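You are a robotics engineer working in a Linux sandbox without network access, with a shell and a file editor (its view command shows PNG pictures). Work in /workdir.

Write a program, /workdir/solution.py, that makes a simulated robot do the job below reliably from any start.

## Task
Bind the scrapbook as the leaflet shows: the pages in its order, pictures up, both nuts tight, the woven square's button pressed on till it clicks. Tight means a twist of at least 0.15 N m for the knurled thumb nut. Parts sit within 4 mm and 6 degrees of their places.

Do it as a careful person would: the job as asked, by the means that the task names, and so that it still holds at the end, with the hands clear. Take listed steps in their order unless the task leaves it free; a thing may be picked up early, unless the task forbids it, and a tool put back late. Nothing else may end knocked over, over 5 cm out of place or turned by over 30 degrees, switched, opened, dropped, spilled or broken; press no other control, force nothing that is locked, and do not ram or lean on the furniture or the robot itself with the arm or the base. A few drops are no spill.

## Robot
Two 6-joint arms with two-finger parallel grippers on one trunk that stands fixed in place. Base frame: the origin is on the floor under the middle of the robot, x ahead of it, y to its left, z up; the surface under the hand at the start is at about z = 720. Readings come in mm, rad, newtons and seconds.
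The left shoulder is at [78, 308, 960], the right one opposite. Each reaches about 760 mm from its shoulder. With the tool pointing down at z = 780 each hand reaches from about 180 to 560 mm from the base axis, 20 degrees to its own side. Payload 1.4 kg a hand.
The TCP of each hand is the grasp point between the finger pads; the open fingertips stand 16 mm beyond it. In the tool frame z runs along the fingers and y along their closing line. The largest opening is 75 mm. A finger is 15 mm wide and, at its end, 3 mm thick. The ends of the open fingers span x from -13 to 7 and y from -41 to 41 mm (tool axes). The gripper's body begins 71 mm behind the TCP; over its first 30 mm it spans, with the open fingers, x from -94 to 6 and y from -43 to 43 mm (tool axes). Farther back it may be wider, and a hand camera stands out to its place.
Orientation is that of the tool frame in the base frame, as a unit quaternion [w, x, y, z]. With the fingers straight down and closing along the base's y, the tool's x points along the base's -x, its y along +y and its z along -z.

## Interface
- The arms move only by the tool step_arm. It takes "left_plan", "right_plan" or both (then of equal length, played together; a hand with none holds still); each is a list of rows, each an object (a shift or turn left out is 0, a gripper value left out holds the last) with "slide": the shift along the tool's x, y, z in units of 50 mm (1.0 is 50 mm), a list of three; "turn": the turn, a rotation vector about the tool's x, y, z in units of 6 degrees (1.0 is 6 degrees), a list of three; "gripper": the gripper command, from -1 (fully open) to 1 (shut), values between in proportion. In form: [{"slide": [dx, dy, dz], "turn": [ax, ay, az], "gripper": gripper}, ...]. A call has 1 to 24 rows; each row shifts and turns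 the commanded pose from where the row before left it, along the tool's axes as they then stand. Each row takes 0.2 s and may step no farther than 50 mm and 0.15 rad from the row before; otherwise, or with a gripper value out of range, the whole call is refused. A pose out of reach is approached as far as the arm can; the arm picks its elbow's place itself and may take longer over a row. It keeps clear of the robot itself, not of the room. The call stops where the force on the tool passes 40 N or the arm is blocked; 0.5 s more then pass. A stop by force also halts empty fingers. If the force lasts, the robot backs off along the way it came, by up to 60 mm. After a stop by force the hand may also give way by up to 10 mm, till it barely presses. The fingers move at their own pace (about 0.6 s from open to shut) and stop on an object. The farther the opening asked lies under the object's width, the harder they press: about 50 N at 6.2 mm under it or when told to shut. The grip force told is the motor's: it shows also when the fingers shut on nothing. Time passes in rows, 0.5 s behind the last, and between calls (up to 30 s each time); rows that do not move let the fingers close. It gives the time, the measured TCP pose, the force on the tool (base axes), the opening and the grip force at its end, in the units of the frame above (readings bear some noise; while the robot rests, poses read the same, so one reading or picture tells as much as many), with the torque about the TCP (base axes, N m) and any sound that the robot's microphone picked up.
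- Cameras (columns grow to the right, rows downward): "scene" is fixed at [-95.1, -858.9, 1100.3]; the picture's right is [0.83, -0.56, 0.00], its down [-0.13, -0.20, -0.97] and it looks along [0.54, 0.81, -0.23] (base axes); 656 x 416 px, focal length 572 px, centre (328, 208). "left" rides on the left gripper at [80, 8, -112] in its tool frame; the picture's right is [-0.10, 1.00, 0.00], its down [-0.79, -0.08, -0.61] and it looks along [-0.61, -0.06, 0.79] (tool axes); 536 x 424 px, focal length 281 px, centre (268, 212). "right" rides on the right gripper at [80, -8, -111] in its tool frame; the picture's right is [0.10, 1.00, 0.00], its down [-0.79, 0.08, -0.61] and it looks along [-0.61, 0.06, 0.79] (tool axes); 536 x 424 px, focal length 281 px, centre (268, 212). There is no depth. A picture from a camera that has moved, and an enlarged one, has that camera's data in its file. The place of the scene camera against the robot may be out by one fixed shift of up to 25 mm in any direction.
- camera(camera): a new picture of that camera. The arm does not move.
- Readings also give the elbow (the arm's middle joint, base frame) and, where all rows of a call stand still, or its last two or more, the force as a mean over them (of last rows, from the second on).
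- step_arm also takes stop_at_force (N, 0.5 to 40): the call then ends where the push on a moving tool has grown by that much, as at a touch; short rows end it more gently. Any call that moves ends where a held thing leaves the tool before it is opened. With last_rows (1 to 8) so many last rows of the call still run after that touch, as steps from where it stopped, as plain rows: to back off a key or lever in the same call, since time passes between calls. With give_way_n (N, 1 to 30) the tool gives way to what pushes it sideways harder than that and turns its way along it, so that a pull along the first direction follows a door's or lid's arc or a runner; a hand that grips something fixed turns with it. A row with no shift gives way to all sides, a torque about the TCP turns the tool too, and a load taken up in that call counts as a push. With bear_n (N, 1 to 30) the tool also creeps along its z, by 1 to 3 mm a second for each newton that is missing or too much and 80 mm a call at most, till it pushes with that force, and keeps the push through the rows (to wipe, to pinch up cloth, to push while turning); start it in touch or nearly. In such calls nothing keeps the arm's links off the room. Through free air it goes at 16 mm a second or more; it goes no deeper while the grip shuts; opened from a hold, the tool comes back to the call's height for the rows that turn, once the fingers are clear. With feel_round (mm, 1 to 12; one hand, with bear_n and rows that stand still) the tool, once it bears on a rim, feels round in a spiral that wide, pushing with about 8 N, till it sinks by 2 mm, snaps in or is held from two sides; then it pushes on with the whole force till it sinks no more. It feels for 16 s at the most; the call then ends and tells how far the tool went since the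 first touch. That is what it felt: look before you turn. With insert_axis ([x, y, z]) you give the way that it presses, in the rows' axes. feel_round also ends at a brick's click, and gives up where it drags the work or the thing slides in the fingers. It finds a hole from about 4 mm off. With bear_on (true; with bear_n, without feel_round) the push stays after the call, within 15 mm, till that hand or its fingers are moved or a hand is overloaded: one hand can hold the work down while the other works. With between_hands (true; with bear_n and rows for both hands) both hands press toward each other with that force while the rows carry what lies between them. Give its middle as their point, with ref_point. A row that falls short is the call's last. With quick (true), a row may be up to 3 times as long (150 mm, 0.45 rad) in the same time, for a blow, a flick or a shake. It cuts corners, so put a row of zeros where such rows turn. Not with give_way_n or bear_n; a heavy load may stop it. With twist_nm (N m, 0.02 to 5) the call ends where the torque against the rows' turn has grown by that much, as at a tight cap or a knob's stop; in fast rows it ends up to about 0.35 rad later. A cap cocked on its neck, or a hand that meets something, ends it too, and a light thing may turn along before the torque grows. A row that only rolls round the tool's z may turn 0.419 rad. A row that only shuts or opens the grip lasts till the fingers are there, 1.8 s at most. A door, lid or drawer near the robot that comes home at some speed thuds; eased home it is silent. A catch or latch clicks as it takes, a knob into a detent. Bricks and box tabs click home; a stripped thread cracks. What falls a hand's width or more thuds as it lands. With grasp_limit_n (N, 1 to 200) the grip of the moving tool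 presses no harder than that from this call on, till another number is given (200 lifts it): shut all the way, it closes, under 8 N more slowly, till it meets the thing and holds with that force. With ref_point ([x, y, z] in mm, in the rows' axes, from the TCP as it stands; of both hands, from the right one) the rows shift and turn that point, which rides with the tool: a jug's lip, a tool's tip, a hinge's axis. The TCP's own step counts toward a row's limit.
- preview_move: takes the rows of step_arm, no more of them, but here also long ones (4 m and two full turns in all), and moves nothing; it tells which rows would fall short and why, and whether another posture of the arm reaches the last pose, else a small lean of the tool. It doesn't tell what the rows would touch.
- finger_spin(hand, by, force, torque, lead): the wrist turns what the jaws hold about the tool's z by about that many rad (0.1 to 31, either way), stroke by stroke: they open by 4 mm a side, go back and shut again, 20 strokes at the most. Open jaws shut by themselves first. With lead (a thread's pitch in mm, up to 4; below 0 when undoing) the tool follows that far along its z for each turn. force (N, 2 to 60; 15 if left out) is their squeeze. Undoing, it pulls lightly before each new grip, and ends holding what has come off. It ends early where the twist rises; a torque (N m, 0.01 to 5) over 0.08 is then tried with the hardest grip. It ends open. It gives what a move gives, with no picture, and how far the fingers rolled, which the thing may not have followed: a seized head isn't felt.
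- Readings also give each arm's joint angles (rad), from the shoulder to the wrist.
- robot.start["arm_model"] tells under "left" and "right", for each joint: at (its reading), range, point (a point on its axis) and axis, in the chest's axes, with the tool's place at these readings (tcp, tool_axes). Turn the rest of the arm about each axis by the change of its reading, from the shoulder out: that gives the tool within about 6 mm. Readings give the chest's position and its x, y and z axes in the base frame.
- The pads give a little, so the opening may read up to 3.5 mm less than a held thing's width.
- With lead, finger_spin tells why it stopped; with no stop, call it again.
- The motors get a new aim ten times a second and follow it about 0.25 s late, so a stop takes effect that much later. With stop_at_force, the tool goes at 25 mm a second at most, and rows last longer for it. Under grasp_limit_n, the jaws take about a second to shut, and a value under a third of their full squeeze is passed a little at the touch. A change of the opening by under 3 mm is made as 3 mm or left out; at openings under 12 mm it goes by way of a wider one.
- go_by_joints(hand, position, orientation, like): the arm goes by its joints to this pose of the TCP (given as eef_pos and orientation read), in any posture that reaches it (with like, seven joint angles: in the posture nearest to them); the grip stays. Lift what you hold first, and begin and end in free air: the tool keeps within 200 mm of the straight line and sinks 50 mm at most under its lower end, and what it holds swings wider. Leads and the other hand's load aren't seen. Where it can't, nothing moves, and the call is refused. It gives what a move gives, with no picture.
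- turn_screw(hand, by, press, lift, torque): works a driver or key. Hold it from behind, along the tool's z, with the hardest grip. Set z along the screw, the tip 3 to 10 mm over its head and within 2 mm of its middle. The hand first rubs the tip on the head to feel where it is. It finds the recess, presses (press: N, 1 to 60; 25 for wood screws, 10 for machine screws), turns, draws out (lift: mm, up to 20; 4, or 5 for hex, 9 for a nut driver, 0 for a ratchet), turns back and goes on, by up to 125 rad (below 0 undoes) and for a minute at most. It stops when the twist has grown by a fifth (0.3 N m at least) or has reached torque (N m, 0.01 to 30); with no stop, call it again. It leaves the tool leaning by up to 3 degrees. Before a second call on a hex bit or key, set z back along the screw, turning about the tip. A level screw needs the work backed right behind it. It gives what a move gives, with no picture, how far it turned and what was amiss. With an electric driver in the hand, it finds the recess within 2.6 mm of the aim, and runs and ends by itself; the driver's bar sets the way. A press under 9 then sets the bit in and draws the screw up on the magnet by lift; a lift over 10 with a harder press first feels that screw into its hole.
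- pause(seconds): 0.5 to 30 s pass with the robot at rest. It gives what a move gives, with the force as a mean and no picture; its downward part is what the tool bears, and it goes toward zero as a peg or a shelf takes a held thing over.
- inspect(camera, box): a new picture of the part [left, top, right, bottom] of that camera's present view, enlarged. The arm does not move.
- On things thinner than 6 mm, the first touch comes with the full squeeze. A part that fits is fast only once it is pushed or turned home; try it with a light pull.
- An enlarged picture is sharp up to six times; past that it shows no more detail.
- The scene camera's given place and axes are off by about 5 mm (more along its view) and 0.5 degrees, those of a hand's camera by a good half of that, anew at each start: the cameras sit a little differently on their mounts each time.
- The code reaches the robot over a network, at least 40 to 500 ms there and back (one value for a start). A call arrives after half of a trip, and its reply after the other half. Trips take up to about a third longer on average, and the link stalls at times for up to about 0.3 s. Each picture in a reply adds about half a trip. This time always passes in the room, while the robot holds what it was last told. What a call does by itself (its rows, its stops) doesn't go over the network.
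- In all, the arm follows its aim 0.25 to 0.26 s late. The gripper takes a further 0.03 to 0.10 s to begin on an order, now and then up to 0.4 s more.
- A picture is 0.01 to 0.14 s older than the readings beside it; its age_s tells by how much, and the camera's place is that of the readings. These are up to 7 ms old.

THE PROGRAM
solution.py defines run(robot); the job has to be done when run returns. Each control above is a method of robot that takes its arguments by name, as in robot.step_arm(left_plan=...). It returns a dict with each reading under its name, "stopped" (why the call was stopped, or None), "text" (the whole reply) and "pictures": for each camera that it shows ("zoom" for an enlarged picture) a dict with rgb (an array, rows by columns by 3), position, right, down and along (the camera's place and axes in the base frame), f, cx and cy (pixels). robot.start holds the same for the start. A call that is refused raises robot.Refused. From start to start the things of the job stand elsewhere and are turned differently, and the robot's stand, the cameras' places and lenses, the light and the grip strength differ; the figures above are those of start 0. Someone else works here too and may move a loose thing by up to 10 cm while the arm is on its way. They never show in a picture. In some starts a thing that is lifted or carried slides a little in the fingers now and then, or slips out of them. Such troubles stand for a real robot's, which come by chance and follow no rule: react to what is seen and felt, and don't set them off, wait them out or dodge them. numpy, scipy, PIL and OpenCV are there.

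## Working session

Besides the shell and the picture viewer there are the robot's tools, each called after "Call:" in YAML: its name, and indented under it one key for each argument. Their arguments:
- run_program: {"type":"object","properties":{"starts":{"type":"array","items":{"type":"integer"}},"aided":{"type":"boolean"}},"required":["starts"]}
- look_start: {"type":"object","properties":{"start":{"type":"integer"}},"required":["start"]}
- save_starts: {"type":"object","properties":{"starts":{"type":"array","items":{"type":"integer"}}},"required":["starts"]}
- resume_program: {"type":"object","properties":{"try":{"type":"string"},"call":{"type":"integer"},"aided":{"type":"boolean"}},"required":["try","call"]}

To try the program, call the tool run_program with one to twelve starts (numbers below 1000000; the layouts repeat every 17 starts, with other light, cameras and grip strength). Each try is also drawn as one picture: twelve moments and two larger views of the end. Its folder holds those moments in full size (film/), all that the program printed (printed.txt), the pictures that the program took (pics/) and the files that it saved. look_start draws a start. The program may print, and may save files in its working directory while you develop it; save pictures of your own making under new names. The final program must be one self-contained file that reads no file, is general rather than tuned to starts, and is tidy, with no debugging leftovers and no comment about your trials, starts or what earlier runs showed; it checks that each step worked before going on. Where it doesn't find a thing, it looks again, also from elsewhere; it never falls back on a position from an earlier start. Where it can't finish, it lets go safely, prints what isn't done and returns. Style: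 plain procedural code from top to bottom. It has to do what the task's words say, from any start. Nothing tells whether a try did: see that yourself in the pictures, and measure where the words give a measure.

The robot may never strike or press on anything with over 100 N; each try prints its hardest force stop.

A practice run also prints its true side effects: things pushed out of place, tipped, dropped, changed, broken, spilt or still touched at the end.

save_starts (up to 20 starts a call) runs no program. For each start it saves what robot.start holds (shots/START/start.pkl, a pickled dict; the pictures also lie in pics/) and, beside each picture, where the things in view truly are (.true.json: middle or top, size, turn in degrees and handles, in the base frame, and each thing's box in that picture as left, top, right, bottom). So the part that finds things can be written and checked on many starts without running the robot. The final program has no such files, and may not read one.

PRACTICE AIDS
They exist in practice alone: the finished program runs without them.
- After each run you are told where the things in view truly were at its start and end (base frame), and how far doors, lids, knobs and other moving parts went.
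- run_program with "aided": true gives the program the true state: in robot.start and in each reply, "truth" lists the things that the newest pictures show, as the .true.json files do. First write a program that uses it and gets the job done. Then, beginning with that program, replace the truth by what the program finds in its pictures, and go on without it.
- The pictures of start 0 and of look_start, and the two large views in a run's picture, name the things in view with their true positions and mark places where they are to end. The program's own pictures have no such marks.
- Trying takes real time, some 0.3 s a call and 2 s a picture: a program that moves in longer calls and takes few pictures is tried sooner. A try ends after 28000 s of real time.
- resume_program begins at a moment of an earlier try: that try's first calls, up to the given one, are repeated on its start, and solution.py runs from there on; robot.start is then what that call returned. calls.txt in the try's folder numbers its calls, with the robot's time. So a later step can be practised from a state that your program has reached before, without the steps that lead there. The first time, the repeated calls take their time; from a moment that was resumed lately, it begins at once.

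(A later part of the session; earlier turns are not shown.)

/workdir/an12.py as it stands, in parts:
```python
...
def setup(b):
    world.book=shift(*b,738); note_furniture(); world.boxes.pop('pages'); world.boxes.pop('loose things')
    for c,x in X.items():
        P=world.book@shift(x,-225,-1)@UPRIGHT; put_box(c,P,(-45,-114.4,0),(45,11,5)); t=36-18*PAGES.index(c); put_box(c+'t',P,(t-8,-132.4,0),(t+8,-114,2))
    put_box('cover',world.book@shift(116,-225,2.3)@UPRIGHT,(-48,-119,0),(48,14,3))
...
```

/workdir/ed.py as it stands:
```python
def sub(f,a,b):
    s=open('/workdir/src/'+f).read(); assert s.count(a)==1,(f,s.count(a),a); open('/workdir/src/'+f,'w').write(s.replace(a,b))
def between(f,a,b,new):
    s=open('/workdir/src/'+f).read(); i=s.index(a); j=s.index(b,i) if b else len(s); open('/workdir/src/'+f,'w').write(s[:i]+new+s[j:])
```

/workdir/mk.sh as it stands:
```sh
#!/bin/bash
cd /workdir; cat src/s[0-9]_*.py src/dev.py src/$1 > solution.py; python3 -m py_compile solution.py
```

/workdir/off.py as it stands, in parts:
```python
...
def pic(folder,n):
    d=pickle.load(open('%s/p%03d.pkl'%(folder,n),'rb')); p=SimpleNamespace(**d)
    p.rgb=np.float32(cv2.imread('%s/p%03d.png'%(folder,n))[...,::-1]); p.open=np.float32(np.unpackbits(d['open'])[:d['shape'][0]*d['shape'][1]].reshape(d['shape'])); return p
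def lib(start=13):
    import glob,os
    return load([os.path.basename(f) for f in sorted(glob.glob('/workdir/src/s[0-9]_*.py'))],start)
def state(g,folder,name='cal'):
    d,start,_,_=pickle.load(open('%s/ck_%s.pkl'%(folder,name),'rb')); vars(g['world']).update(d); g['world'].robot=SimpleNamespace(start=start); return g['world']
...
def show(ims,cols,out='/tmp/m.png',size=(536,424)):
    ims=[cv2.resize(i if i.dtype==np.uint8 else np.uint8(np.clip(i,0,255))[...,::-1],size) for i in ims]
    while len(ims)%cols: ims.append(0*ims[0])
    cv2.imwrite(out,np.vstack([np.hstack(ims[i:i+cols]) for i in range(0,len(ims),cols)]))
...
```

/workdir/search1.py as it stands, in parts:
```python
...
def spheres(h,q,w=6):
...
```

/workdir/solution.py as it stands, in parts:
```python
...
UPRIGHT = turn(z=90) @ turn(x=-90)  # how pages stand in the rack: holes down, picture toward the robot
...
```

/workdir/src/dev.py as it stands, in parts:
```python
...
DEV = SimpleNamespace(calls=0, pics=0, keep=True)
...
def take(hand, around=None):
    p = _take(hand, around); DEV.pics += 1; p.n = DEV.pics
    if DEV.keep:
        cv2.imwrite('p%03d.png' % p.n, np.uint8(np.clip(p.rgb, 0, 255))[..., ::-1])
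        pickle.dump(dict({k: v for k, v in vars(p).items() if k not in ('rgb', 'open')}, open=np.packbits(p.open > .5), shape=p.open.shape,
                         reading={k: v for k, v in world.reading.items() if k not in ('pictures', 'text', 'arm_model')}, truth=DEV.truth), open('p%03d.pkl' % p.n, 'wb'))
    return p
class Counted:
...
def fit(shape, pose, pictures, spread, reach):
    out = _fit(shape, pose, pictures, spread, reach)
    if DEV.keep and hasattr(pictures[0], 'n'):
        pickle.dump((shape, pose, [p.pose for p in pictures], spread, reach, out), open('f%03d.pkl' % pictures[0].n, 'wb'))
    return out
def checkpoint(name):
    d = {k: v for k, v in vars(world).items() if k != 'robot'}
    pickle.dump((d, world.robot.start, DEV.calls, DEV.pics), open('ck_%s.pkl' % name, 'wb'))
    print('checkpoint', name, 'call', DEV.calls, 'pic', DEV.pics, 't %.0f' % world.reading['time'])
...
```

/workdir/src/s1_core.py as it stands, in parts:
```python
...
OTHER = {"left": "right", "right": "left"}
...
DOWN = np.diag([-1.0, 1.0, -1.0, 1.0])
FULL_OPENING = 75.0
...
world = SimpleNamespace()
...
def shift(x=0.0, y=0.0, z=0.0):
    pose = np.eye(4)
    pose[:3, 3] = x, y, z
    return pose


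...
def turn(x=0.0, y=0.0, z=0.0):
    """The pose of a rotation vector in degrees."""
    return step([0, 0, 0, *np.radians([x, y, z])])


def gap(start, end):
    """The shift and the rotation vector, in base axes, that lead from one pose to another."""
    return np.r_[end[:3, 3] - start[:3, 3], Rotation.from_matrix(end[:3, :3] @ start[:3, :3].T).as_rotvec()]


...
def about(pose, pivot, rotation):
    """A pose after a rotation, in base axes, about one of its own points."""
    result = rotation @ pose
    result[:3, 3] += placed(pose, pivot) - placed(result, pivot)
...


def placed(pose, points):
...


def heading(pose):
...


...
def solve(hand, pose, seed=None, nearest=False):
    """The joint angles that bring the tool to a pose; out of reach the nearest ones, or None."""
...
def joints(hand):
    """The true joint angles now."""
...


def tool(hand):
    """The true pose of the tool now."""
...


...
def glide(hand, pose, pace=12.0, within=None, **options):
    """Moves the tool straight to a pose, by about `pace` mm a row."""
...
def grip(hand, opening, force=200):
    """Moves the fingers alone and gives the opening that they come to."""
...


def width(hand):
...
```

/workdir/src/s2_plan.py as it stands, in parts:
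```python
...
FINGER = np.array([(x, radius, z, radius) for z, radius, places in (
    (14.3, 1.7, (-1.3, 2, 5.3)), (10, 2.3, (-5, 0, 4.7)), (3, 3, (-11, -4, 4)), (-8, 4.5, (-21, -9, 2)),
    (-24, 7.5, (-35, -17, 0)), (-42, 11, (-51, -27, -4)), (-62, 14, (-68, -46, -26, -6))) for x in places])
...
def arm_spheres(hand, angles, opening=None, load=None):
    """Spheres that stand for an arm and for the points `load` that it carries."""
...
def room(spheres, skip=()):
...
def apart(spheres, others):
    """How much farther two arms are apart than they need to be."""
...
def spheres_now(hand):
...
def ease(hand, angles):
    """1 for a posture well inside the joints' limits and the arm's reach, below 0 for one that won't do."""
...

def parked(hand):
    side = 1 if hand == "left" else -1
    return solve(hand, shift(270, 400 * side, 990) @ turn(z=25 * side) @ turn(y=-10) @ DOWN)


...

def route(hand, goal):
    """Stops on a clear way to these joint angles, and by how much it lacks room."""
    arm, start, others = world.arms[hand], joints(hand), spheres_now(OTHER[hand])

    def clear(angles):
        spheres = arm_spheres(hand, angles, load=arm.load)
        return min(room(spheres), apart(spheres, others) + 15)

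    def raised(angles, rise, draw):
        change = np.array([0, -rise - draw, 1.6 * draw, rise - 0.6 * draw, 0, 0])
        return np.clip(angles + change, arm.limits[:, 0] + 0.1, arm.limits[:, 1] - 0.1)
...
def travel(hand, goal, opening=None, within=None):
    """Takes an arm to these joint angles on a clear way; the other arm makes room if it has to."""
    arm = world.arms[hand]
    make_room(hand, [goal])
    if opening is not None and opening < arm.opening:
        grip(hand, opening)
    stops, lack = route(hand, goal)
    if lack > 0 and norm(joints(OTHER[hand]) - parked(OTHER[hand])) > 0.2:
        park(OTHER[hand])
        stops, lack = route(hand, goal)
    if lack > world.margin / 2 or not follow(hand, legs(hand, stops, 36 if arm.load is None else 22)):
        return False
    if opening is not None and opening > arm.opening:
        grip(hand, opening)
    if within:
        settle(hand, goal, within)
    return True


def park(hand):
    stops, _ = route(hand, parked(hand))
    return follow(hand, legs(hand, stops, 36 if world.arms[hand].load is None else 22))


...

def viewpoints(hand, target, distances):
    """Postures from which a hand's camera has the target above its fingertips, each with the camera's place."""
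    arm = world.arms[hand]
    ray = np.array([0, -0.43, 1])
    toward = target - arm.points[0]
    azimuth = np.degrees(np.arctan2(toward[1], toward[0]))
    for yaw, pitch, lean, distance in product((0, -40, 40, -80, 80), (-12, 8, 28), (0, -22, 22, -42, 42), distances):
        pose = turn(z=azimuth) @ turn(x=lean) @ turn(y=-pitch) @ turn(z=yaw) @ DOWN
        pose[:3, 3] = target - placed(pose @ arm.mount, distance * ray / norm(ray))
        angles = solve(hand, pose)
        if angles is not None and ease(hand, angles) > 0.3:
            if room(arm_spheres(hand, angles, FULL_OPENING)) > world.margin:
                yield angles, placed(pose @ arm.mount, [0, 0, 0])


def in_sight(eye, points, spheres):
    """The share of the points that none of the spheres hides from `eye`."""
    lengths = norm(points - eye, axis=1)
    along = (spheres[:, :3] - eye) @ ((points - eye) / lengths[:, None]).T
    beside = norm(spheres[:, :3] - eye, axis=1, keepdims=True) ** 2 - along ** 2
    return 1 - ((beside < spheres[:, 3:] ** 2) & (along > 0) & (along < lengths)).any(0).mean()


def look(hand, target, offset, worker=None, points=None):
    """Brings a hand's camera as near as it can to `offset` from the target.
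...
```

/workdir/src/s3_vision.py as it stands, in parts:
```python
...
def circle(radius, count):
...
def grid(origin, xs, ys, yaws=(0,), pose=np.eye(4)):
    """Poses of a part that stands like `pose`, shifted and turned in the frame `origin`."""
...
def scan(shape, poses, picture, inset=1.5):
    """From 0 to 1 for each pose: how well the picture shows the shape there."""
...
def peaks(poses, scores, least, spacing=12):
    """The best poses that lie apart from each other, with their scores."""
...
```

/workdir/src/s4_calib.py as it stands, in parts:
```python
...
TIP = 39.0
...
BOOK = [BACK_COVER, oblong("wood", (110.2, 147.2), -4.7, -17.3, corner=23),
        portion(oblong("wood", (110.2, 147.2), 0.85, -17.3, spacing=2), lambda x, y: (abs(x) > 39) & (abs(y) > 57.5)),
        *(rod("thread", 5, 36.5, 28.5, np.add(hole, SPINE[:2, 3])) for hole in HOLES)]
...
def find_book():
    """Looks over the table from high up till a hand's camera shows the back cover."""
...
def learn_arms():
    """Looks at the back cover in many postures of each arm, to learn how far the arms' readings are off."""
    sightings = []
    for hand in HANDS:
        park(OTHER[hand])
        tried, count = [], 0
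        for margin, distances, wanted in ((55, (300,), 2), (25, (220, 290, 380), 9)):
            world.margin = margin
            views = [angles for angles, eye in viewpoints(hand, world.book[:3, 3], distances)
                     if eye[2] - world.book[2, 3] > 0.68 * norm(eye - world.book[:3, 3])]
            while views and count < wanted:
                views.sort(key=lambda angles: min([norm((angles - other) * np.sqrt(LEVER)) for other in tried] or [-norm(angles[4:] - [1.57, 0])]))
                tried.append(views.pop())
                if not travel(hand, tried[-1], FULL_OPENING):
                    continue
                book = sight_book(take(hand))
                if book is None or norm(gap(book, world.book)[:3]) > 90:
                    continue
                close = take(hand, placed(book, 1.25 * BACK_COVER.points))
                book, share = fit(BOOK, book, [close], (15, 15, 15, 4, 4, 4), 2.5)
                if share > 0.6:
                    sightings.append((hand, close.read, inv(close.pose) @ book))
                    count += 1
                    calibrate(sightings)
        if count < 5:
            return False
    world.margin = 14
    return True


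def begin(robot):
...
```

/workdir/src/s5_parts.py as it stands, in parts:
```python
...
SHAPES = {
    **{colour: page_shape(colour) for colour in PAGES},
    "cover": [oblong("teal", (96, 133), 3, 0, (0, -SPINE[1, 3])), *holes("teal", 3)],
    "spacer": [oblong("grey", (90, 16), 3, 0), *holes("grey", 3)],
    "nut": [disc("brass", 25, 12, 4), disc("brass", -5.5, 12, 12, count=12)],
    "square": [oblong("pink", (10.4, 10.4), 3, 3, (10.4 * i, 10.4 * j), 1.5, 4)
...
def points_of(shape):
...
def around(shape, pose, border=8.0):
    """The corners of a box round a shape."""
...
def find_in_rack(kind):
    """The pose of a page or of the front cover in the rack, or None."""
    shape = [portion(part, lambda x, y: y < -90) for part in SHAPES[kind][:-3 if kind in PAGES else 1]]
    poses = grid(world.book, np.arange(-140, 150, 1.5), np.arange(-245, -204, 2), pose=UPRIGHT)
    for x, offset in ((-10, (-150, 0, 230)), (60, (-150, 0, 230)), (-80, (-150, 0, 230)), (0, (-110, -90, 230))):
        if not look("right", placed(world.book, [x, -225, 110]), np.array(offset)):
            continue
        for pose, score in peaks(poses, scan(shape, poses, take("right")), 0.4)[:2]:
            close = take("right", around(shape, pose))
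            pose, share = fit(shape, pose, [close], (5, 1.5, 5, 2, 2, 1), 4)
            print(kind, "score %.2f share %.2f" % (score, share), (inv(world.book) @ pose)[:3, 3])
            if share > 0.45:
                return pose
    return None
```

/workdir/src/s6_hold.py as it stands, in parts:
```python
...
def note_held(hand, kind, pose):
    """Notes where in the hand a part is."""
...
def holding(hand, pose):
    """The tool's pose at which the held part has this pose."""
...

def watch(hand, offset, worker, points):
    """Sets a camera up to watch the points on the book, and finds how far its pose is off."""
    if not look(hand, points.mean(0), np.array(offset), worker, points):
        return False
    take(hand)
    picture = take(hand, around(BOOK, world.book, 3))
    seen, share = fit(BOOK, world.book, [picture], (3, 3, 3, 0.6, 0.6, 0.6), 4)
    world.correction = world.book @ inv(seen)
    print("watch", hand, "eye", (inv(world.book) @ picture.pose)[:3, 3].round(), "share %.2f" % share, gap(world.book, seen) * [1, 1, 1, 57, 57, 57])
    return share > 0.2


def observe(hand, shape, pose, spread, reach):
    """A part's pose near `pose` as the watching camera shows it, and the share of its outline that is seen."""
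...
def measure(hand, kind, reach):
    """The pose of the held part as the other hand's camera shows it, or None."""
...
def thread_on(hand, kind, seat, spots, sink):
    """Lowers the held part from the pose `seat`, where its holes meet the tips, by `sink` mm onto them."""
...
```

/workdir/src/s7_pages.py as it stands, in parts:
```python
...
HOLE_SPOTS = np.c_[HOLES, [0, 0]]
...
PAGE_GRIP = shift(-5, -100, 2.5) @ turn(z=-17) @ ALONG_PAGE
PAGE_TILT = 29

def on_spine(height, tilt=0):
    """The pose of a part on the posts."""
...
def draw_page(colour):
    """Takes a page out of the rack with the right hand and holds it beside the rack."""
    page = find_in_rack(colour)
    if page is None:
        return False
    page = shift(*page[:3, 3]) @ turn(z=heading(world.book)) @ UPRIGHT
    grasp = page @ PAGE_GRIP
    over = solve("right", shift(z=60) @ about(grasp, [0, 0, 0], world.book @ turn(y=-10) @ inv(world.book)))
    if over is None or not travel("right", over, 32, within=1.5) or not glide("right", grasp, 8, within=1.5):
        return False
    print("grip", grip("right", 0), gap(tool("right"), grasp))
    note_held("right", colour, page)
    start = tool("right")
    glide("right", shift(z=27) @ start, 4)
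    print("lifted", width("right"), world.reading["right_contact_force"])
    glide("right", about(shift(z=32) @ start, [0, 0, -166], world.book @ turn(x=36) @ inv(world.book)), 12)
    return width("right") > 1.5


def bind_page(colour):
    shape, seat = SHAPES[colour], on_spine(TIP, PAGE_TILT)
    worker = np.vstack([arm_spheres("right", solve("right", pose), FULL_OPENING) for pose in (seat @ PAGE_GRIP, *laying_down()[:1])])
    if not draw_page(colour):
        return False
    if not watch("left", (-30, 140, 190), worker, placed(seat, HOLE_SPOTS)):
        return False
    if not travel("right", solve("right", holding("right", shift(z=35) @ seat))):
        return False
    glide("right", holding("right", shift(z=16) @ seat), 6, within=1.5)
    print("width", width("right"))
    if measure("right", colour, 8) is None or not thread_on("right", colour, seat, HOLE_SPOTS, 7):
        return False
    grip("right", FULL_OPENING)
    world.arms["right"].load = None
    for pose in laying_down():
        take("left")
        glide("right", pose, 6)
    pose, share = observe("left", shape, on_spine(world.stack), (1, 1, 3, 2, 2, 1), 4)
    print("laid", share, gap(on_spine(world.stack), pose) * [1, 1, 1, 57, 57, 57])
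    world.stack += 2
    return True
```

```bash
cd /workdir && sed -i "s/pop('loose things')/pop('loose things',0)/" an12.py && python3 an12.py
```

```text
0 -15 0 100  | 33 1.0,1.0 | 30 1.0,1.0 | 27 1.0,1.0 | 27 1.0,0.2 | -- 1.0,-- | -- 1.0,0.4
0 -15 0 75  | 29 1.0,1.0! | 27 1.0,1.0! | 23 1.0,1.0! | 24 1.0,0.4! | -- 1.0,-- | -- 1.0,0.5!
0 0 0 100  | 27 1.0,1.0 | 27 1.0,1.0 | 27 1.0,1.0 | 27 1.0,0.7 | 27 1.0,-- | 27 1.0,0.4
0 0 0 75  | 27 1.0,1.0! | 27 1.0,1.0! | 27 1.0,1.0! | 27 1.0,0.8! | 27 1.0,0.1! | 27 1.0,0.6!
0 17 0 100  | 27 1.0,1.0 | 27 1.0,1.0 | 27 1.0,1.0 | 27 1.0,1.0 | 27 1.0,0.4 | 27 1.0,0.4
0 17 0 75  | 27 1.0,1.0! | 27 1.0,1.0! | 27 1.0,1.0! | 27 1.0,1.0! | 27 1.0,0.5! | 27 1.0,0.5!
0 30 0 100  | 26 -0.2,1.0 | 26 0.8,1.0 | 26 1.0,1.0 | 26 1.0,1.0 | 26 1.0,0.5 | 26 1.0,0.3
0 30 0 75  | 27 -0.2!,1.0! | 27 0.8!,1.0! | 27 1.0!,1.0! | 27 1.0!,1.0! | 27 1.0!,0.6! | 27 1.0!,0.4!
0 30 -20 100  | 27 -0.7,0.7 | -- 0.1,1.0 | 27 1.0,1.0 | 27 1.0,1.0 | 27 1.0,0.5 | 27 1.0,-0.0
0 30 -20 75  | 27 -0.7!,0.7! | -- 0.1!,1.0! | 27 1.0!,1.0! | 27 1.0!,1.0! | 27 1.0!,0.6! | 27 1.0!,0.3!
0 45 -20 100  | 28 -2.2!,-0.5! | -- -1.8!,0.1! | 27 1.0!,1.0! | 27 1.0!,1.0! | 27 1.0!,0.5! | 27 -0.1!,--
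0 45 -20 75  | 31 -2.2!,-0.5! | -- -1.8!,0.1! | 25 1.0!,1.0! | 25 1.0!,1.0! | 25 1.0!,0.6! | 25 -0.1!,--
1 -15 0 100  | -- 1.0,1.0 | -- 1.0,1.0 | -- -0.8,0.6 | -- -0.2,0.8 | -- 1.0,-0.1 | -- 1.0,0.5
1 -15 0 75  | -- 1.0,1.0! | -- 1.0,1.0! | -- -0.8,0.6! | -- -0.2,0.8! | -- 1.0,0.3! | -- 1.0,0.6!
1 0 0 100  | -- 1.0,1.0 | -- 1.0,1.0 | -- 0.3,1.0 | -- 0.7,1.0 | -- 1.0,0.4 | -- 1.0,0.4
1 0 0 75  | -- 1.0,1.0! | -- 1.0,1.0! | -- 0.3,1.0! | -- 0.7,1.0! | -- 1.0,0.5! | -- 1.0,0.5!
1 17 0 100  | -- 1.0,1.0! | -- 1.0,1.0! | 27 1.0,1.0! | -- 1.0,1.0! | -- 1.0,0.6! | -- 1.0,0.2!
1 17 0 75  | -- 1.0!,1.0! | -- 1.0!,1.0! | 25 1.0!,1.0! | 25 1.0!,1.0! | -- 1.0!,0.6! | -- 1.0!,0.4!
1 30 0 100  | -- 1.0!,1.0! | -- 1.0!,1.0! | 22 1.0!,1.0! | 22 1.0!,1.0! | 22 1.0!,0.6! | -- 1.0!,--
1 30 0 75  | -- 1.0!,1.0! | -- 1.0!,1.0! | 20 1.0!,1.0! | 18 1.0!,1.0! | 18 1.0!,0.6! | -- 1.0!,-0.0!
1 30 -20 100  | -- 1.0!,1.0! | -- 1.0!,1.0! | 26 1.0!,1.0! | 22 1.0!,1.0! | 22 1.0!,0.5! | -- 1.0!,--
1 30 -20 75  | -- 1.0!,1.0! | -- 1.0!,1.0! | 28 1.0!,1.0! | 18 1.0!,1.0! | 18 1.0!,0.6! | 18 1.0!,--
1 45 -20 100  | -- 1.0!,0.2! | -- 1.0!,1.0! | 33 1.0!,1.0! | 22 1.0!,1.0! | 22 1.0!,0.4! | -- 1.0!,--
1 45 -20 75  | -- 1.0!,0.6! | -- 1.0!,1.0! | -- 1.0!,1.0! | 20 1.0!,1.0! | 21 1.0!,0.4! | -- 1.0!,--
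```

```bash
cd /workdir && python3 - <<'E'
import ed
ed.sub('s7_pages.py','PAGE_TILT = 29','PAGE_TILT = 26.5')
ed.sub('s7_pages.py','HOLE_SPOTS, 7)','HOLE_SPOTS, 6.5)')
ed.sub('s7_pages.py','worker, placed(seat, HOLE_SPOTS))','worker, placed(seat, points_of(shape)[::5]))')
ed.sub('s7_pages.py','        take("left")\n','')
ed.sub('s5_parts.py','grid(world.book, np.arange(-140','grid(world.book @ shift(z=-1), np.arange(-140')
E
cat >> src/s5_parts.py <<'E'

def find_lying(kind, hand, poses, places, least):
    """The pose of a part that lies in one of the poses, looked for over these places of the table; or None."""
    shape = SHAPES[kind]
    for x, y in places:
        if not look(hand, placed(world.book, [x, y, 0]), np.array([-40, 0, 260])):
            continue
        for pose, score in peaks(poses, scan(shape, poses, take(hand)), 0.5)[:4]:
            pose, share = fit(shape, pose, [take(hand, around(shape, pose, 15))], (5, 5, 1.5, 0.5, 0.5, 5), 4)
            print(kind, "score %.2f share %.2f" % (score, share), gap(world.book, pose) * [1, 1, 1, 57, 57, 57])
            if share > least:
                return pose
    return None

E
cat >> src/s6_hold.py <<'E'

def level(pose):
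    return shift(*pose[:3, 3]) @ turn(z=heading(pose))


def pinch(tilt, below):
    """The tool's pose on a part: closing along the part's y, leaning toward its x, the tips `below` its underside."""
    return shift(z=-below) @ turn(y=-tilt) @ DOWN @ shift(-7 if tilt > 8 else -2, 0, -16)


def pick_up(hand, kind, pose, hold, size, force):
    """Takes a lying part, `size` mm across, with the tool at the pose `hold` on it."""
    shape, over = SHAPES[kind], solve(hand, shift(z=40) @ level(pose) @ hold)
    if over is None or not travel(hand, over, min(size + 18, FULL_OPENING), within=1.5):
        return False
    take(hand)
    seen, share = fit(shape, level(pose), [take(hand, around(shape, pose, 12))], (4, 4, 2, 0.5, 0.5, 2), 5)
    print("  near %.2f" % share, gap(pose, seen) * [1, 1, 1, 57, 57, 57])
    if share < 0.3:
        return False
    grasp = level(seen) @ hold
    glide(hand, shift(z=14) @ grasp, 7, within=1.2)
    glide(hand, grasp, 3, within=1.2)
    grip(hand, 0, force)
    print("  grip", width(hand), world.reading[hand + "_gripper_force"], gap(grasp, tool(hand))[:3])
    note_held(hand, kind, level(seen))
    glide(hand, shift(z=50) @ grasp, 7)
    return abs(width(hand) - size) < 4

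E
cat >> src/s7_pages.py <<'E'

# ---------------------------------------------------------------- spacers

def bind_spacer():
    shape, seat = SHAPES["spacer"], on_spine(TIP)
    poses = grid(world.book @ shift(z=-4), np.arange(15, 66, 2.5), np.arange(100, 335, 1.5), np.arange(-8, 9, 4))
    spacer = find_lying("spacer", "left", poses, ((40, 200), (40, 280), (40, 140)), 0.5)
    if spacer is None:
        return False
    hold = max((pinch(tilt, 3.5) for tilt in (10, 15, 20, 25, 30, 35)),
               key=lambda hold: min(comfort("left", shift(z=40) @ pose @ hold) for pose in (spacer, seat)))
    print("tilt", np.degrees(np.arccos(-hold[2, 2])), [comfort("left", shift(z=40) @ pose @ hold) for pose in (spacer, seat)])
    worker = arm_spheres("left", solve("left", seat @ hold), 26)
    if not pick_up("left", "spacer", spacer, hold, 16, 20):
        return False
    if not watch("right", (20, -140, 190), worker, placed(seat, points_of(shape)[::3])):
        return False
    if not travel("left", solve("left", holding("left", shift(z=30) @ seat))):
        return False
    glide("left", holding("left", shift(z=14) @ seat), 6, within=1.5)
    if measure("left", "spacer", 5) is None or not thread_on("left", "spacer", seat, HOLE_SPOTS, 7):
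        return False
    glide("left", holding("left", on_spine(world.stack + 5)), 3)
    measure("left", "spacer", 3)
    grip("left", 26)
    world.arms["left"].load = None
    glide("left", shift(z=TIP + 25 - world.stack) @ tool("left"), 7)
    pose, share = observe("right", shape, on_spine(world.stack), (1, 1, 3, 2, 2, 1), 4)
    print("laid", share, gap(on_spine(world.stack), pose) * [1, 1, 1, 57, 57, 57])
    world.stack += 3
    return True

E
python3 - <<'E'
import ed
ed.sub('s2_plan.py','def parked(','''def comfort(hand, pose):
    """The ease of the posture for a pose of the tool."""
    angles = solve(hand, pose)
    return -1 if angles is None else ease(hand, angles)


def parked(''')
E
cat > src/t_page.py <<'E'
def run(robot):
    begin(Counted(robot)); world.stack = 0; DEV.keep = False
    print('book', find_book(), learn_arms(), world.book[:3,3], heading(world.book), np.sqrt((world.misses**2).mean(0)))
    checkpoint('cal'); DEV.keep = True
    print(bind_page('red') and bind_spacer())
    checkpoint('p1')
E
./mk.sh t_page.py
```

```text
(no output)
```

Call:
run_program:
  starts: [0,16]

```text
start 0: the program ran to its end; ended at 213 s after 94 calls; force stops 0; side effects: sb page0 is still touched; picture: runs/018_start0/film.png
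truly, at the start (base frame, mm): red scrapbook page middle [466.0, -358.0, 797.0], turned 180.0 degrees; spine spacer middle [435.0, 170.0, 735.0], turned -91.0 degrees; orange scrapbook page middle [298.0, -358.0, 797.0], turned 180.0 degrees; spine spacer middle [435.0, 126.0, 735.0], turned -90.0 degrees; yellow scrapbook page middle [382.0, -358.0, 797.0], turned 180.0 degrees; spine spacer middle [435.0, 82.0, 735.0], turned -89.0 degrees; green scrapbook page middle [424.0, -358.0, 797.0], turned -180.0 degrees; spine spacer middle [435.0, 38.0, 735.0], turned -91.0 degrees; purple scrapbook page middle [340.0, -358.0, 797.0], turned -180.0 degrees; spine spacer middle [435.0, -6.0, 735.0], turned -90.0 degrees; scrapbook front cover middle [505.0, -358.0, 792.0], turned 180.0 degrees; woven square middle [320.0, 147.0, 737.0], turned -86.0 degrees; wooden button middle [560.0, 172.0, 725.0], turned -17.0 degrees; knurled thumb nut middle [311.0, -205.0, 726.0], turned 41.0 degrees; yellow bead middle [280.0, -563.0, 727.0], turned 0.0 degrees; yellow bead middle [280.0, -613.0, 727.0], turned 0.0 degrees
truly, at the end (base frame, mm): red scrapbook page middle [400.0, -137.0, 822.0], turned -90.0 degrees; spine spacer middle [435.0, 170.0, 735.0], turned -91.0 degrees; orange scrapbook page middle [298.0, -358.0, 797.0], turned 180.0 degrees; spine spacer middle [435.0, 126.0, 735.0], turned -90.0 degrees; yellow scrapbook page middle [382.0, -358.0, 797.0], turned 180.0 degrees; spine spacer middle [435.0, 82.0, 735.0], turned -89.0 degrees; green scrapbook page middle [424.0, -358.0, 797.0], turned -180.0 degrees; spine spacer middle [435.0, 38.0, 735.0], turned -91.0 degrees; purple scrapbook page middle [340.0, -358.0, 797.0], turned -180.0 degrees;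 spine spacer middle [435.0, -6.0, 735.0], turned -90.0 degrees; scrapbook front cover middle [505.0, -358.0, 792.0], turned 180.0 degrees; woven square middle [320.0, 147.0, 737.0], turned -86.0 degrees; wooden button middle [560.0, 172.0, 725.0], turned -17.0 degrees; knurled thumb nut middle [311.0, -205.0, 726.0], turned 41.0 degrees; knurled thumb nut middle [476.0, -212.0, 726.0], turned -25.0 degrees; scrapbook back cover middle [395.0, -133.0, 756.0], turned -90.0 degrees
book True True [ 387.7  -142.42  738.  ] -0.9053233089394964 [0.99 0.9  0.72 0.66 0.64 0.81]
checkpoint cal call 71 pic 38 t 154
red score 0.99 share 0.81 [  74.38 -226.32   -0.42]
grip 3.9 [ 0.52 -0.14  0.55  0.   -0.   -0.  ]
lifted 3.9 [-0.3, -0.1, -1.3]
watch left eye [-54. 147. 247.] share 0.92 [-0.86  0.41 -0.06 -0.27 -0.13 -0.08]
width 3.9
  seen 0.00 [ -1.    -0.32  54.04 -26.73   0.22   0.14] moved [-0.  0.  0.]
False
checkpoint p1 call 94 pic 43 t 212

start 16: the program ran to its end; ended at 151 s after 83 calls; force stops 0; side effects: none; picture: runs/018_start16/film.png
truly, at the start (base frame, mm): red scrapbook page middle [566.0, -308.0, 797.0], turned 180.0 degrees; spine spacer middle [535.0, 220.0, 735.0], turned -91.0 degrees; orange scrapbook page middle [398.0, -308.0, 797.0], turned 180.0 degrees; spine spacer middle [535.0, 176.0, 735.0], turned -90.0 degrees; yellow scrapbook page middle [482.0, -308.0, 797.0], turned 180.0 degrees; spine spacer middle [535.0, 132.0, 735.0], turned -89.0 degrees; green scrapbook page middle [524.0, -308.0, 797.0], turned -180.0 degrees; spine spacer middle [535.0, 88.0, 735.0], turned -91.0 degrees; purple scrapbook page middle [440.0, -308.0, 797.0], turned -180.0 degrees; spine spacer middle [535.0, 44.0, 735.0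], turned -90.0 degrees; scrapbook front cover middle [605.0, -308.0, 792.0], turned 180.0 degrees; woven square middle [421.0, 204.0, 737.0], turned -85.0 degrees; wooden button middle [374.0, 70.0, 725.0], turned -138.0 degrees; knurled thumb nut middle [572.0, -48.0, 726.0], turned 68.0 degrees; yellow bead middle [380.0, -563.0, 727.0], turned 0.0 degrees; yellow bead middle [380.0, -613.0, 727.0], turned 0.0 degrees
truly, at the end (base frame, mm): red scrapbook page middle [566.0, -308.0, 797.0], turned 180.0 degrees; spine spacer middle [535.0, 220.0, 735.0], turned -91.0 degrees; orange scrapbook page middle [398.0, -308.0, 797.0], turned 180.0 degrees; spine spacer middle [535.0, 176.0, 735.0], turned -90.0 degrees; yellow scrapbook page middle [482.0, -308.0, 797.0], turned 180.0 degrees; spine spacer middle [535.0, 132.0, 735.0], turned -89.0 degrees; green scrapbook page middle [524.0, -308.0, 797.0], turned -180.0 degrees; spine spacer middle [535.0, 88.0, 735.0], turned -91.0 degrees; purple scrapbook page middle [440.0, -308.0, 797.0], turned -180.0 degrees; spine spacer middle [535.0, 44.0, 735.0], turned -90.0 degrees; scrapbook front cover middle [605.0, -308.0, 792.0], turned 180.0 degrees; woven square middle [421.0, 204.0, 737.0], turned -85.0 degrees; wooden button middle [374.0, 70.0, 725.0], turned -138.0 degrees; knurled thumb nut middle [384.0, -134.0, 726.0], turned -119.0 degrees; knurled thumb nut middle [572.0, -48.0, 726.0], turned 68.0 degrees; rose calyx middle [455.0, -455.0, 725.0], turned -90.0 degrees
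book True True [509.6  -77.85 738.  ] 0.21489316838897765 [0.55 1.15 0.47 0.7  0.45 0.58]
checkpoint cal call 71 pic 39 t 128
red score 0.92 share 0.81 [  73.51 -226.43    0.29]
False
checkpoint p1 call 83 pic 41 t 151
```

```bash
cd /workdir && cat > an13.py <<'E'
from off import *
g=lib(); globals().update(g)
f='runs/018_start0'; ps=[pic(f,n) for n in (41,42,43)]
show([p.rgb*(.5+.5*p.open[...,None]) for p in ps],3)
w=state(g,'runs/018_start16','p1')
page=w.book@shift(73.5,-226.4,.3)@UPRIGHT; grasp=page@PAGE_GRIP
for pose in (grasp,shift(z=27)@grasp,shift(z=60) @ about(grasp, [0, 0, 0], world.book @ turn(y=-10) @ inv(world.book))):
    q=solve('right',pose); print(q, None if q is None else (ease('right',q),room(arm_spheres('right',q,32))))
print(w.arms['right'].offsets,w.arms['right'].limits)
E
python3 an13.py
```

```text
None None
None None
[-0.03  0.91  0.83  1.24  1.26 -1.61] (np.float64(0.5893707584219563), np.float64(8.53290706899411))
[ 0.01 -0.01 -0.   -0.05 -0.01  0.02] [[-2.58  3.02]
 [-1.54  2.06]
 [ 0.03  3.05]
 [-1.54  1.54]
 [ 0.03  3.11]
 [-2.06  2.06]]
```

View /tmp/m.png

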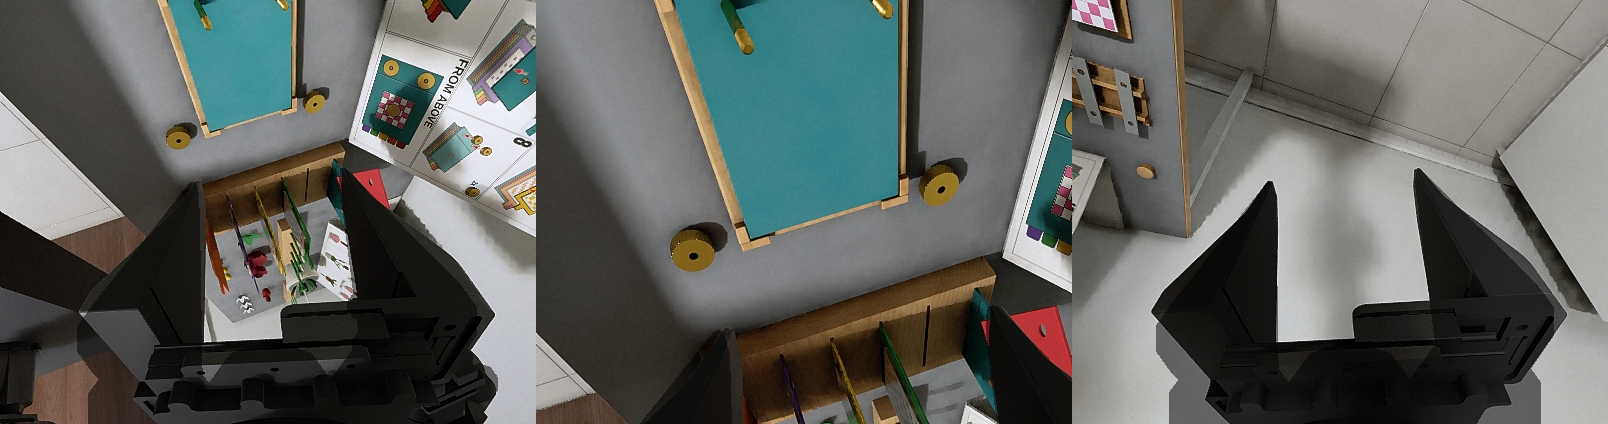

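```bash
cd /workdir && python3 - <<'E'
import ed
ed.between('s2_plan.py','def viewpoints','def in_sight','''def viewpoints(hand, target, distances):
    """Postures from which a hand's camera has the target just above its fingertips, each with the camera's pose."""
    arm = world.arms[hand]
    ray = np.array([0, -0.36, 1])
    toward = target - arm.points[0]
    azimuth = np.degrees(np.arctan2(toward[1], toward[0]))
    for yaw, pitch, lean, distance in product((0, -40, 40, -80, 80), (-12, 8, 28), (0, -22, 22, -42, 42), distances):
        pose = turn(z=azimuth) @ turn(x=lean) @ turn(y=-pitch) @ turn(z=yaw) @ DOWN
        pose[:3, 3] = target - placed(pose @ arm.mount, distance * ray / norm(ray))
        angles = solve(hand, pose)
        if angles is not None and ease(hand, angles) > 0.3:
            if room(arm_spheres(hand, angles, FULL_OPENING)) > world.margin:
                yield angles, pose @ arm.mount


''')
ed.between('s2_plan.py','def in_sight',None,'''def in_sight(camera, points, spheres):
    """The share of the points that a camera has in its picture, not hidden by any of the spheres."""
    eye, local = camera[:3, 3], placed(inv(camera), points)
    lengths = norm(points - eye, axis=1)
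    along = (spheres[:, :3] - eye) @ ((points - eye) / lengths[:, None]).T
    beside = norm(spheres[:, :3] - eye, axis=1, keepdims=True) ** 2 - along ** 2
    hidden = ((beside < spheres[:, 3:] ** 2) & (along > spheres[:, 3:]) & (along < lengths)).any(0)
    return (~hidden & (np.abs(local[:, :2]) < local[:, 2:] * [0.88, 0.69]).all(1)).mean()


def look(hand, points, offset, worker=np.zeros((0, 4))):
    """Brings a hand's camera as near as it can to `offset` from the points, with these in sight.

    It keeps clear of `worker`, the spheres of the other arm at its work.
    """
    views, target = [], (points.min(0) + points.max(0)) / 2
    for angles, camera in viewpoints(hand, target, norm(offset) * np.array([1, 1.25])):
        own = arm_spheres(hand, angles, FULL_OPENING)
        if not len(worker) or apart(own, worker) > 6:
            unseen = 1 - in_sight(camera, points, np.vstack([own[:2 * len(FINGER)], worker]))
            views.append((norm(camera[:3, 3] - target - offset) + 60 * (1 - ease(hand, angles)) + 600 * unseen, angles))
    return any(travel(hand, angles, FULL_OPENING) for _, angles in sorted(views, key=lambda view: view[0])[:4])


''')
ed.sub('s2_plan.py','def route(hand, goal):','def route(hand, goal, others):')
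ed.sub('s2_plan.py','arm, start, others = world.arms[hand], joints(hand), spheres_now(OTHER[hand])','arm, start = world.arms[hand], joints(hand)')
ed.between('s2_plan.py','    stops, lack = route(hand, goal)\n','    if lack > world.margin / 2','''    stops, lack = route(hand, goal, spheres_now(OTHER[hand]))
    if lack > 3 and route(hand, goal, arm_spheres(OTHER[hand], parked(OTHER[hand])))[1] < lack - 3:
        park(OTHER[hand])
        stops, lack = route(hand, goal, spheres_now(OTHER[hand]))
    if lack > 0: print("lack", hand, lack)
''')
ed.sub('s2_plan.py','route(hand, parked(hand))','route(hand, parked(hand), spheres_now(OTHER[hand]))')
ed.sub('s2_plan.py','def parked(','''def within_reach(hand, pose):
    """A pose of the tool, leaned away from the robot as little as the arm's reach asks for."""
    for lean in range(20):
        leaned = about(pose, [0, 0, 0], turn(y=-lean))
        if comfort(hand, leaned) > 0.25:
            return leaned
    return pose


def parked(''')
ed.sub('s4_calib.py','''[angles for angles, eye in viewpoints(hand, world.book[:3, 3], distances)
                     if eye[2] - world.book[2, 3] > 0.68 * norm(eye - world.book[:3, 3])]''','''[angles for angles, camera in viewpoints(hand, world.book[:3, 3], distances)
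                     if camera[2, 3] - world.book[2, 3] > 0.68 * norm(gap(camera, world.book)[:3])]''')
ed.sub('s5_parts.py','placed(world.book, [x, -225, 110])','placed(world.book, [[x, -270, 110], [x, -180, 110]])')
ed.sub('s5_parts.py','placed(world.book, [x, y, 0])','placed(world.book @ shift(x, y), np.c_[circle(50, 8), np.zeros(8)])')
ed.between('s6_hold.py','def watch','    take(hand)\n    picture','''def watch(hand, offset, worker, points):
    """Sets a camera up to watch the points over the book, and finds how far its pose is off."""
    points = np.vstack([points, placed(world.book, points_of(BOOK)[::6])])
    if not look(hand, points, np.array(offset), np.vstack([worker, spheres_now(OTHER[hand])])):
        return False
''')
ed.between('s7_pages.py','    grasp = page @ PAGE_GRIP','def bind_page','''    grasp = within_reach("right", page @ PAGE_GRIP)
    over = solve("right", within_reach("right", shift(z=66) @ grasp))
    if over is None or not travel("right", over, 32, within=1.5) or not glide("right", grasp, 8, within=1.5):
        return False
    print("grip", grip("right", 0), gap(tool("right"), page @ PAGE_GRIP) * [1, 1, 1, 57, 57, 57])
    start = tool("right")
    note_held("right", colour, start @ inv(PAGE_GRIP))
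    glide("right", within_reach("right", shift(z=27) @ start), 4)
    print("lifted", width("right"), world.reading["right_contact_force"])
    swung = about(shift(z=32) @ start, [0, 0, -166], world.book @ turn(x=36) @ inv(world.book))
    return glide("right", within_reach("right", swung), 12) and width("right") > 1.5


''')
ed.between('s7_pages.py','    if not watch("left"','    glide("right", holding("right", shift(z=16)','''    if not travel("right", solve("right", holding("right", shift(0, -45, 70) @ seat))):
        return False
    if not watch("left", (-30, 150, 200), worker, placed(seat, points_of(shape)[::5])):
        return False
''')
ed.between('s7_pages.py','    if not watch("right"','    glide("left", holding("left", shift(z=14)','''    if not travel("left", solve("left", holding("left", shift(z=40) @ seat))):
        return False
    if not watch("right", (20, -150, 190), worker, placed(seat, points_of(shape)[::2])):
        return False
''')
ed.sub('dev.py','def checkpoint(','''_calibrate = calibrate
def calibrate(s):
    world.sightings = s; _calibrate(s)
def checkpoint(''')
E
./mk.sh t_page.py
```

```text
(no output)
```

Call:
run_program:
  starts: [0,16]

```text
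start 0: the program ran to its end; ended at 316 s after 156 calls; force stops 0; side effects: none; picture: runs/019_start0/film.png
truly, at the start (base frame, mm): red scrapbook page middle [466.0, -358.0, 797.0], turned 180.0 degrees; spine spacer middle [435.0, 170.0, 735.0], turned -91.0 degrees; orange scrapbook page middle [298.0, -358.0, 797.0], turned 180.0 degrees; spine spacer middle [435.0, 126.0, 735.0], turned -90.0 degrees; yellow scrapbook page middle [382.0, -358.0, 797.0], turned 180.0 degrees; spine spacer middle [435.0, 82.0, 735.0], turned -89.0 degrees; green scrapbook page middle [424.0, -358.0, 797.0], turned -180.0 degrees; spine spacer middle [435.0, 38.0, 735.0], turned -91.0 degrees; purple scrapbook page middle [340.0, -358.0, 797.0], turned -180.0 degrees; spine spacer middle [435.0, -6.0, 735.0], turned -90.0 degrees; scrapbook front cover middle [505.0, -358.0, 792.0], turned 180.0 degrees; woven square middle [320.0, 147.0, 737.0], turned -86.0 degrees; wooden button middle [560.0, 172.0, 725.0], turned -17.0 degrees; knurled thumb nut middle [311.0, -205.0, 726.0], turned 41.0 degrees; yellow bead middle [280.0, -563.0, 727.0], turned 0.0 degrees; yellow bead middle [280.0, -613.0, 727.0], turned 0.0 degrees
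truly, at the end (base frame, mm): red scrapbook page middle [395.0, -143.0, 742.0], turned -90.0 degrees; spine spacer middle [435.0, 170.0, 735.0], turned -91.0 degrees; orange scrapbook page middle [298.0, -358.0, 797.0], turned 180.0 degrees; spine spacer middle [435.0, 126.0, 735.0], turned -90.0 degrees; yellow scrapbook page middle [382.0, -358.0, 797.0], turned 180.0 degrees; spine spacer middle [394.0, -81.0, 743.0], turned -90.0 degrees; green scrapbook page middle [424.0, -358.0, 797.0], turned -180.0 degrees; spine spacer middle [435.0, 38.0, 735.0], turned -91.0 degrees; purple scrapbook page middle [340.0, -358.0, 797.0], turned -180.0 degrees; spine spacer middle [435.0, -6.0, 735.0], turned -90.0 degrees; scrapbook front cover middle [505.0, -358.0, 792.0], turned 180.0 degrees; woven square middle [320.0, 147.0, 737.0], turned -86.0 degrees; wooden button middle [560.0, 172.0, 725.0], turned -17.0 degrees; knurled thumb nut middle [311.0, -205.0, 726.0], turned 41.0 degrees; scrapbook back cover middle [395.0, -133.0, 756.0], turned -90.0 degrees; scrapbook leaflet middle [645.0, -98.0, 853.0], turned -92.0 degrees
book True True [ 386.95 -140.16  738.  ] -0.718651772006111 [0.87 0.76 0.68 0.83 0.68 0.89]
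checkpoint cal call 66 pic 37 t 146
red score 0.99 share 0.81 [  73.79 -225.48   -1.05]
grip 3.9 [ 0.31 -0.3   1.09  0.04 -0.05 -0.04]
lifted 3.9 [-0.3, 0.0, -1.7]
watch left eye [-17. 152. 250.] share 0.88 [-2.53 -1.39  0.45  0.31  0.17 -0.28]
width 3.9
  seen 0.95 [  4.38  -3.37  54.65 -26.52   0.45  -0.22] moved [ 5.94 -3.15  0.2 ]
  seen 0.94 [ -0.4    0.02  42.73 -26.62   0.13  -0.03] moved [-0.11  0.15 -0.13]
  seen 0.87 [ -1.31   0.66  31.88 -26.4    0.37   0.09] moved [-0.96  1.86 -0.12]
  down 0 [-1.8  1.2 -0.4]
laid 0.8881987577639752 [ 0.88  1.3   1.66 -0.37 -0.3   0.42]
spacer score 1.00 share 0.87 [ 44.03 215.69  -3.21   0.    -0.1    0.83]
tilt 25.000000000000004 [1.0, 1.0]
  near 0.77 [ 1.6   1.6  -0.33  0.    0.01  0.39]
  grip 15.1 18.9 [ 0.44  0.06 -0.22]
watch right eye [ -41. -226.  221.] share 0.57 [-0.73  1.42  0.08  0.35  0.07  0.43]
  seen 0.53 [ 0.17  4.02 52.46 -9.9  -0.13 -0.21] moved [-0.13  3.36 -0.66]
  seen 0.59 [-0.76 -0.18 42.01 -1.5   0.35 -0.58] moved [ 0.16 -0.95 -1.15]
  seen 0.60 [ 0.66 -0.86 41.78 -0.68 -0.13 -0.2 ] moved [-0.76 -0.56 -0.69]
  seen 0.62 [ 0.58  0.12 43.56 -0.16 -0.11 -0.22] moved [ 0.27 -0.61  0.53]
  seen 0.51 [-0.52  1.57 33.86  0.07  0.   -0.46] moved [0.52 0.54 0.53]
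  down 0 [-0.6  0.9  1.8]
  seen 0.50 [-1.07  0.8   8.16  0.16  0.   -0.46] moved [-0.   -0.21 -0.6 ]
laid 0.37777777777777777 [-0.96  0.38  2.75 -0.36 -0.21  0.11]
True
checkpoint p1 call 156 pic 58 t 315

start 16: the program ran to its end; ended at 151 s after 79 calls; force stops 0; side effects: sb page0 is still touched; picture: runs/019_start16/film.png
truly, at the start (base frame, mm): red scrapbook page middle [566.0, -308.0, 797.0], turned 180.0 degrees; spine spacer middle [535.0, 220.0, 735.0], turned -91.0 degrees; orange scrapbook page middle [398.0, -308.0, 797.0], turned 180.0 degrees; spine spacer middle [535.0, 176.0, 735.0], turned -90.0 degrees; yellow scrapbook page middle [482.0, -308.0, 797.0], turned 180.0 degrees; spine spacer middle [535.0, 132.0, 735.0], turned -89.0 degrees; green scrapbook page middle [524.0, -308.0, 797.0], turned -180.0 degrees; spine spacer middle [535.0, 88.0, 735.0], turned -91.0 degrees; purple scrapbook page middle [440.0, -308.0, 797.0], turned -180.0 degrees; spine spacer middle [535.0, 44.0, 735.0], turned -90.0 degrees; scrapbook front cover middle [605.0, -308.0, 792.0], turned 180.0 degrees; woven square middle [421.0, 204.0, 737.0], turned -85.0 degrees; wooden button middle [374.0, 70.0, 725.0], turned -138.0 degrees; knurled thumb nut middle [572.0, -48.0, 726.0], turned 68.0 degrees; yellow bead middle [380.0, -563.0, 727.0], turned 0.0 degrees; yellow bead middle [380.0, -613.0, 727.0], turned 0.0 degrees
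truly, at the end (base frame, mm): red scrapbook page middle [565.0, -308.0, 799.0], turned -172.0 degrees; spine spacer middle [535.0, 220.0, 735.0], turned -91.0 degrees; orange scrapbook page middle [398.0, -308.0, 797.0], turned 180.0 degrees; spine spacer middle [535.0, 176.0, 735.0], turned -90.0 degrees; yellow scrapbook page middle [482.0, -308.0, 797.0], turned 180.0 degrees; spine spacer middle [535.0, 132.0, 735.0], turned -89.0 degrees; green scrapbook page middle [524.0, -308.0, 797.0], turned -180.0 degrees; spine spacer middle [535.0, 88.0, 735.0], turned -91.0 degrees; purple scrapbook page middle [440.0, -308.0, 797.0], turned -180.0 degrees; spine spacer middle [535.0, 44.0, 735.0], turned -90.0 degrees; scrapbook front cover middle [605.0, -308.0, 792.0], turned 180.0 degrees; woven square middle [421.0, 204.0, 737.0], turned -85.0 degrees; wooden button middle [374.0, 70.0, 725.0], turned -138.0 degrees; knurled thumb nut middle [384.0, -134.0, 726.0], turned -119.0 degrees; knurled thumb nut middle [572.0, -48.0, 726.0], turned 68.0 degrees; short stem middle [540.0, -448.0, 771.0], turned -90.0 degrees
book True True [510.76 -80.61 738.  ] 0.03356816422942359 [0.6  1.35 0.35 0.61 0.53 0.64]
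checkpoint cal call 67 pic 37 t 118
red score 0.98 share 0.81 [  73.86 -225.51    0.14]
grip 3.9 [ 0.94 -0.16  0.27 -0.02  2.7   0.03]
lifted 3.9 [8.6, 0.0, -4.6]
stopped: stopped in row 9 (right hand): the arm was blocked; the commanded pose is now the measured one
False
checkpoint p1 call 79 pic 39 t 151
```

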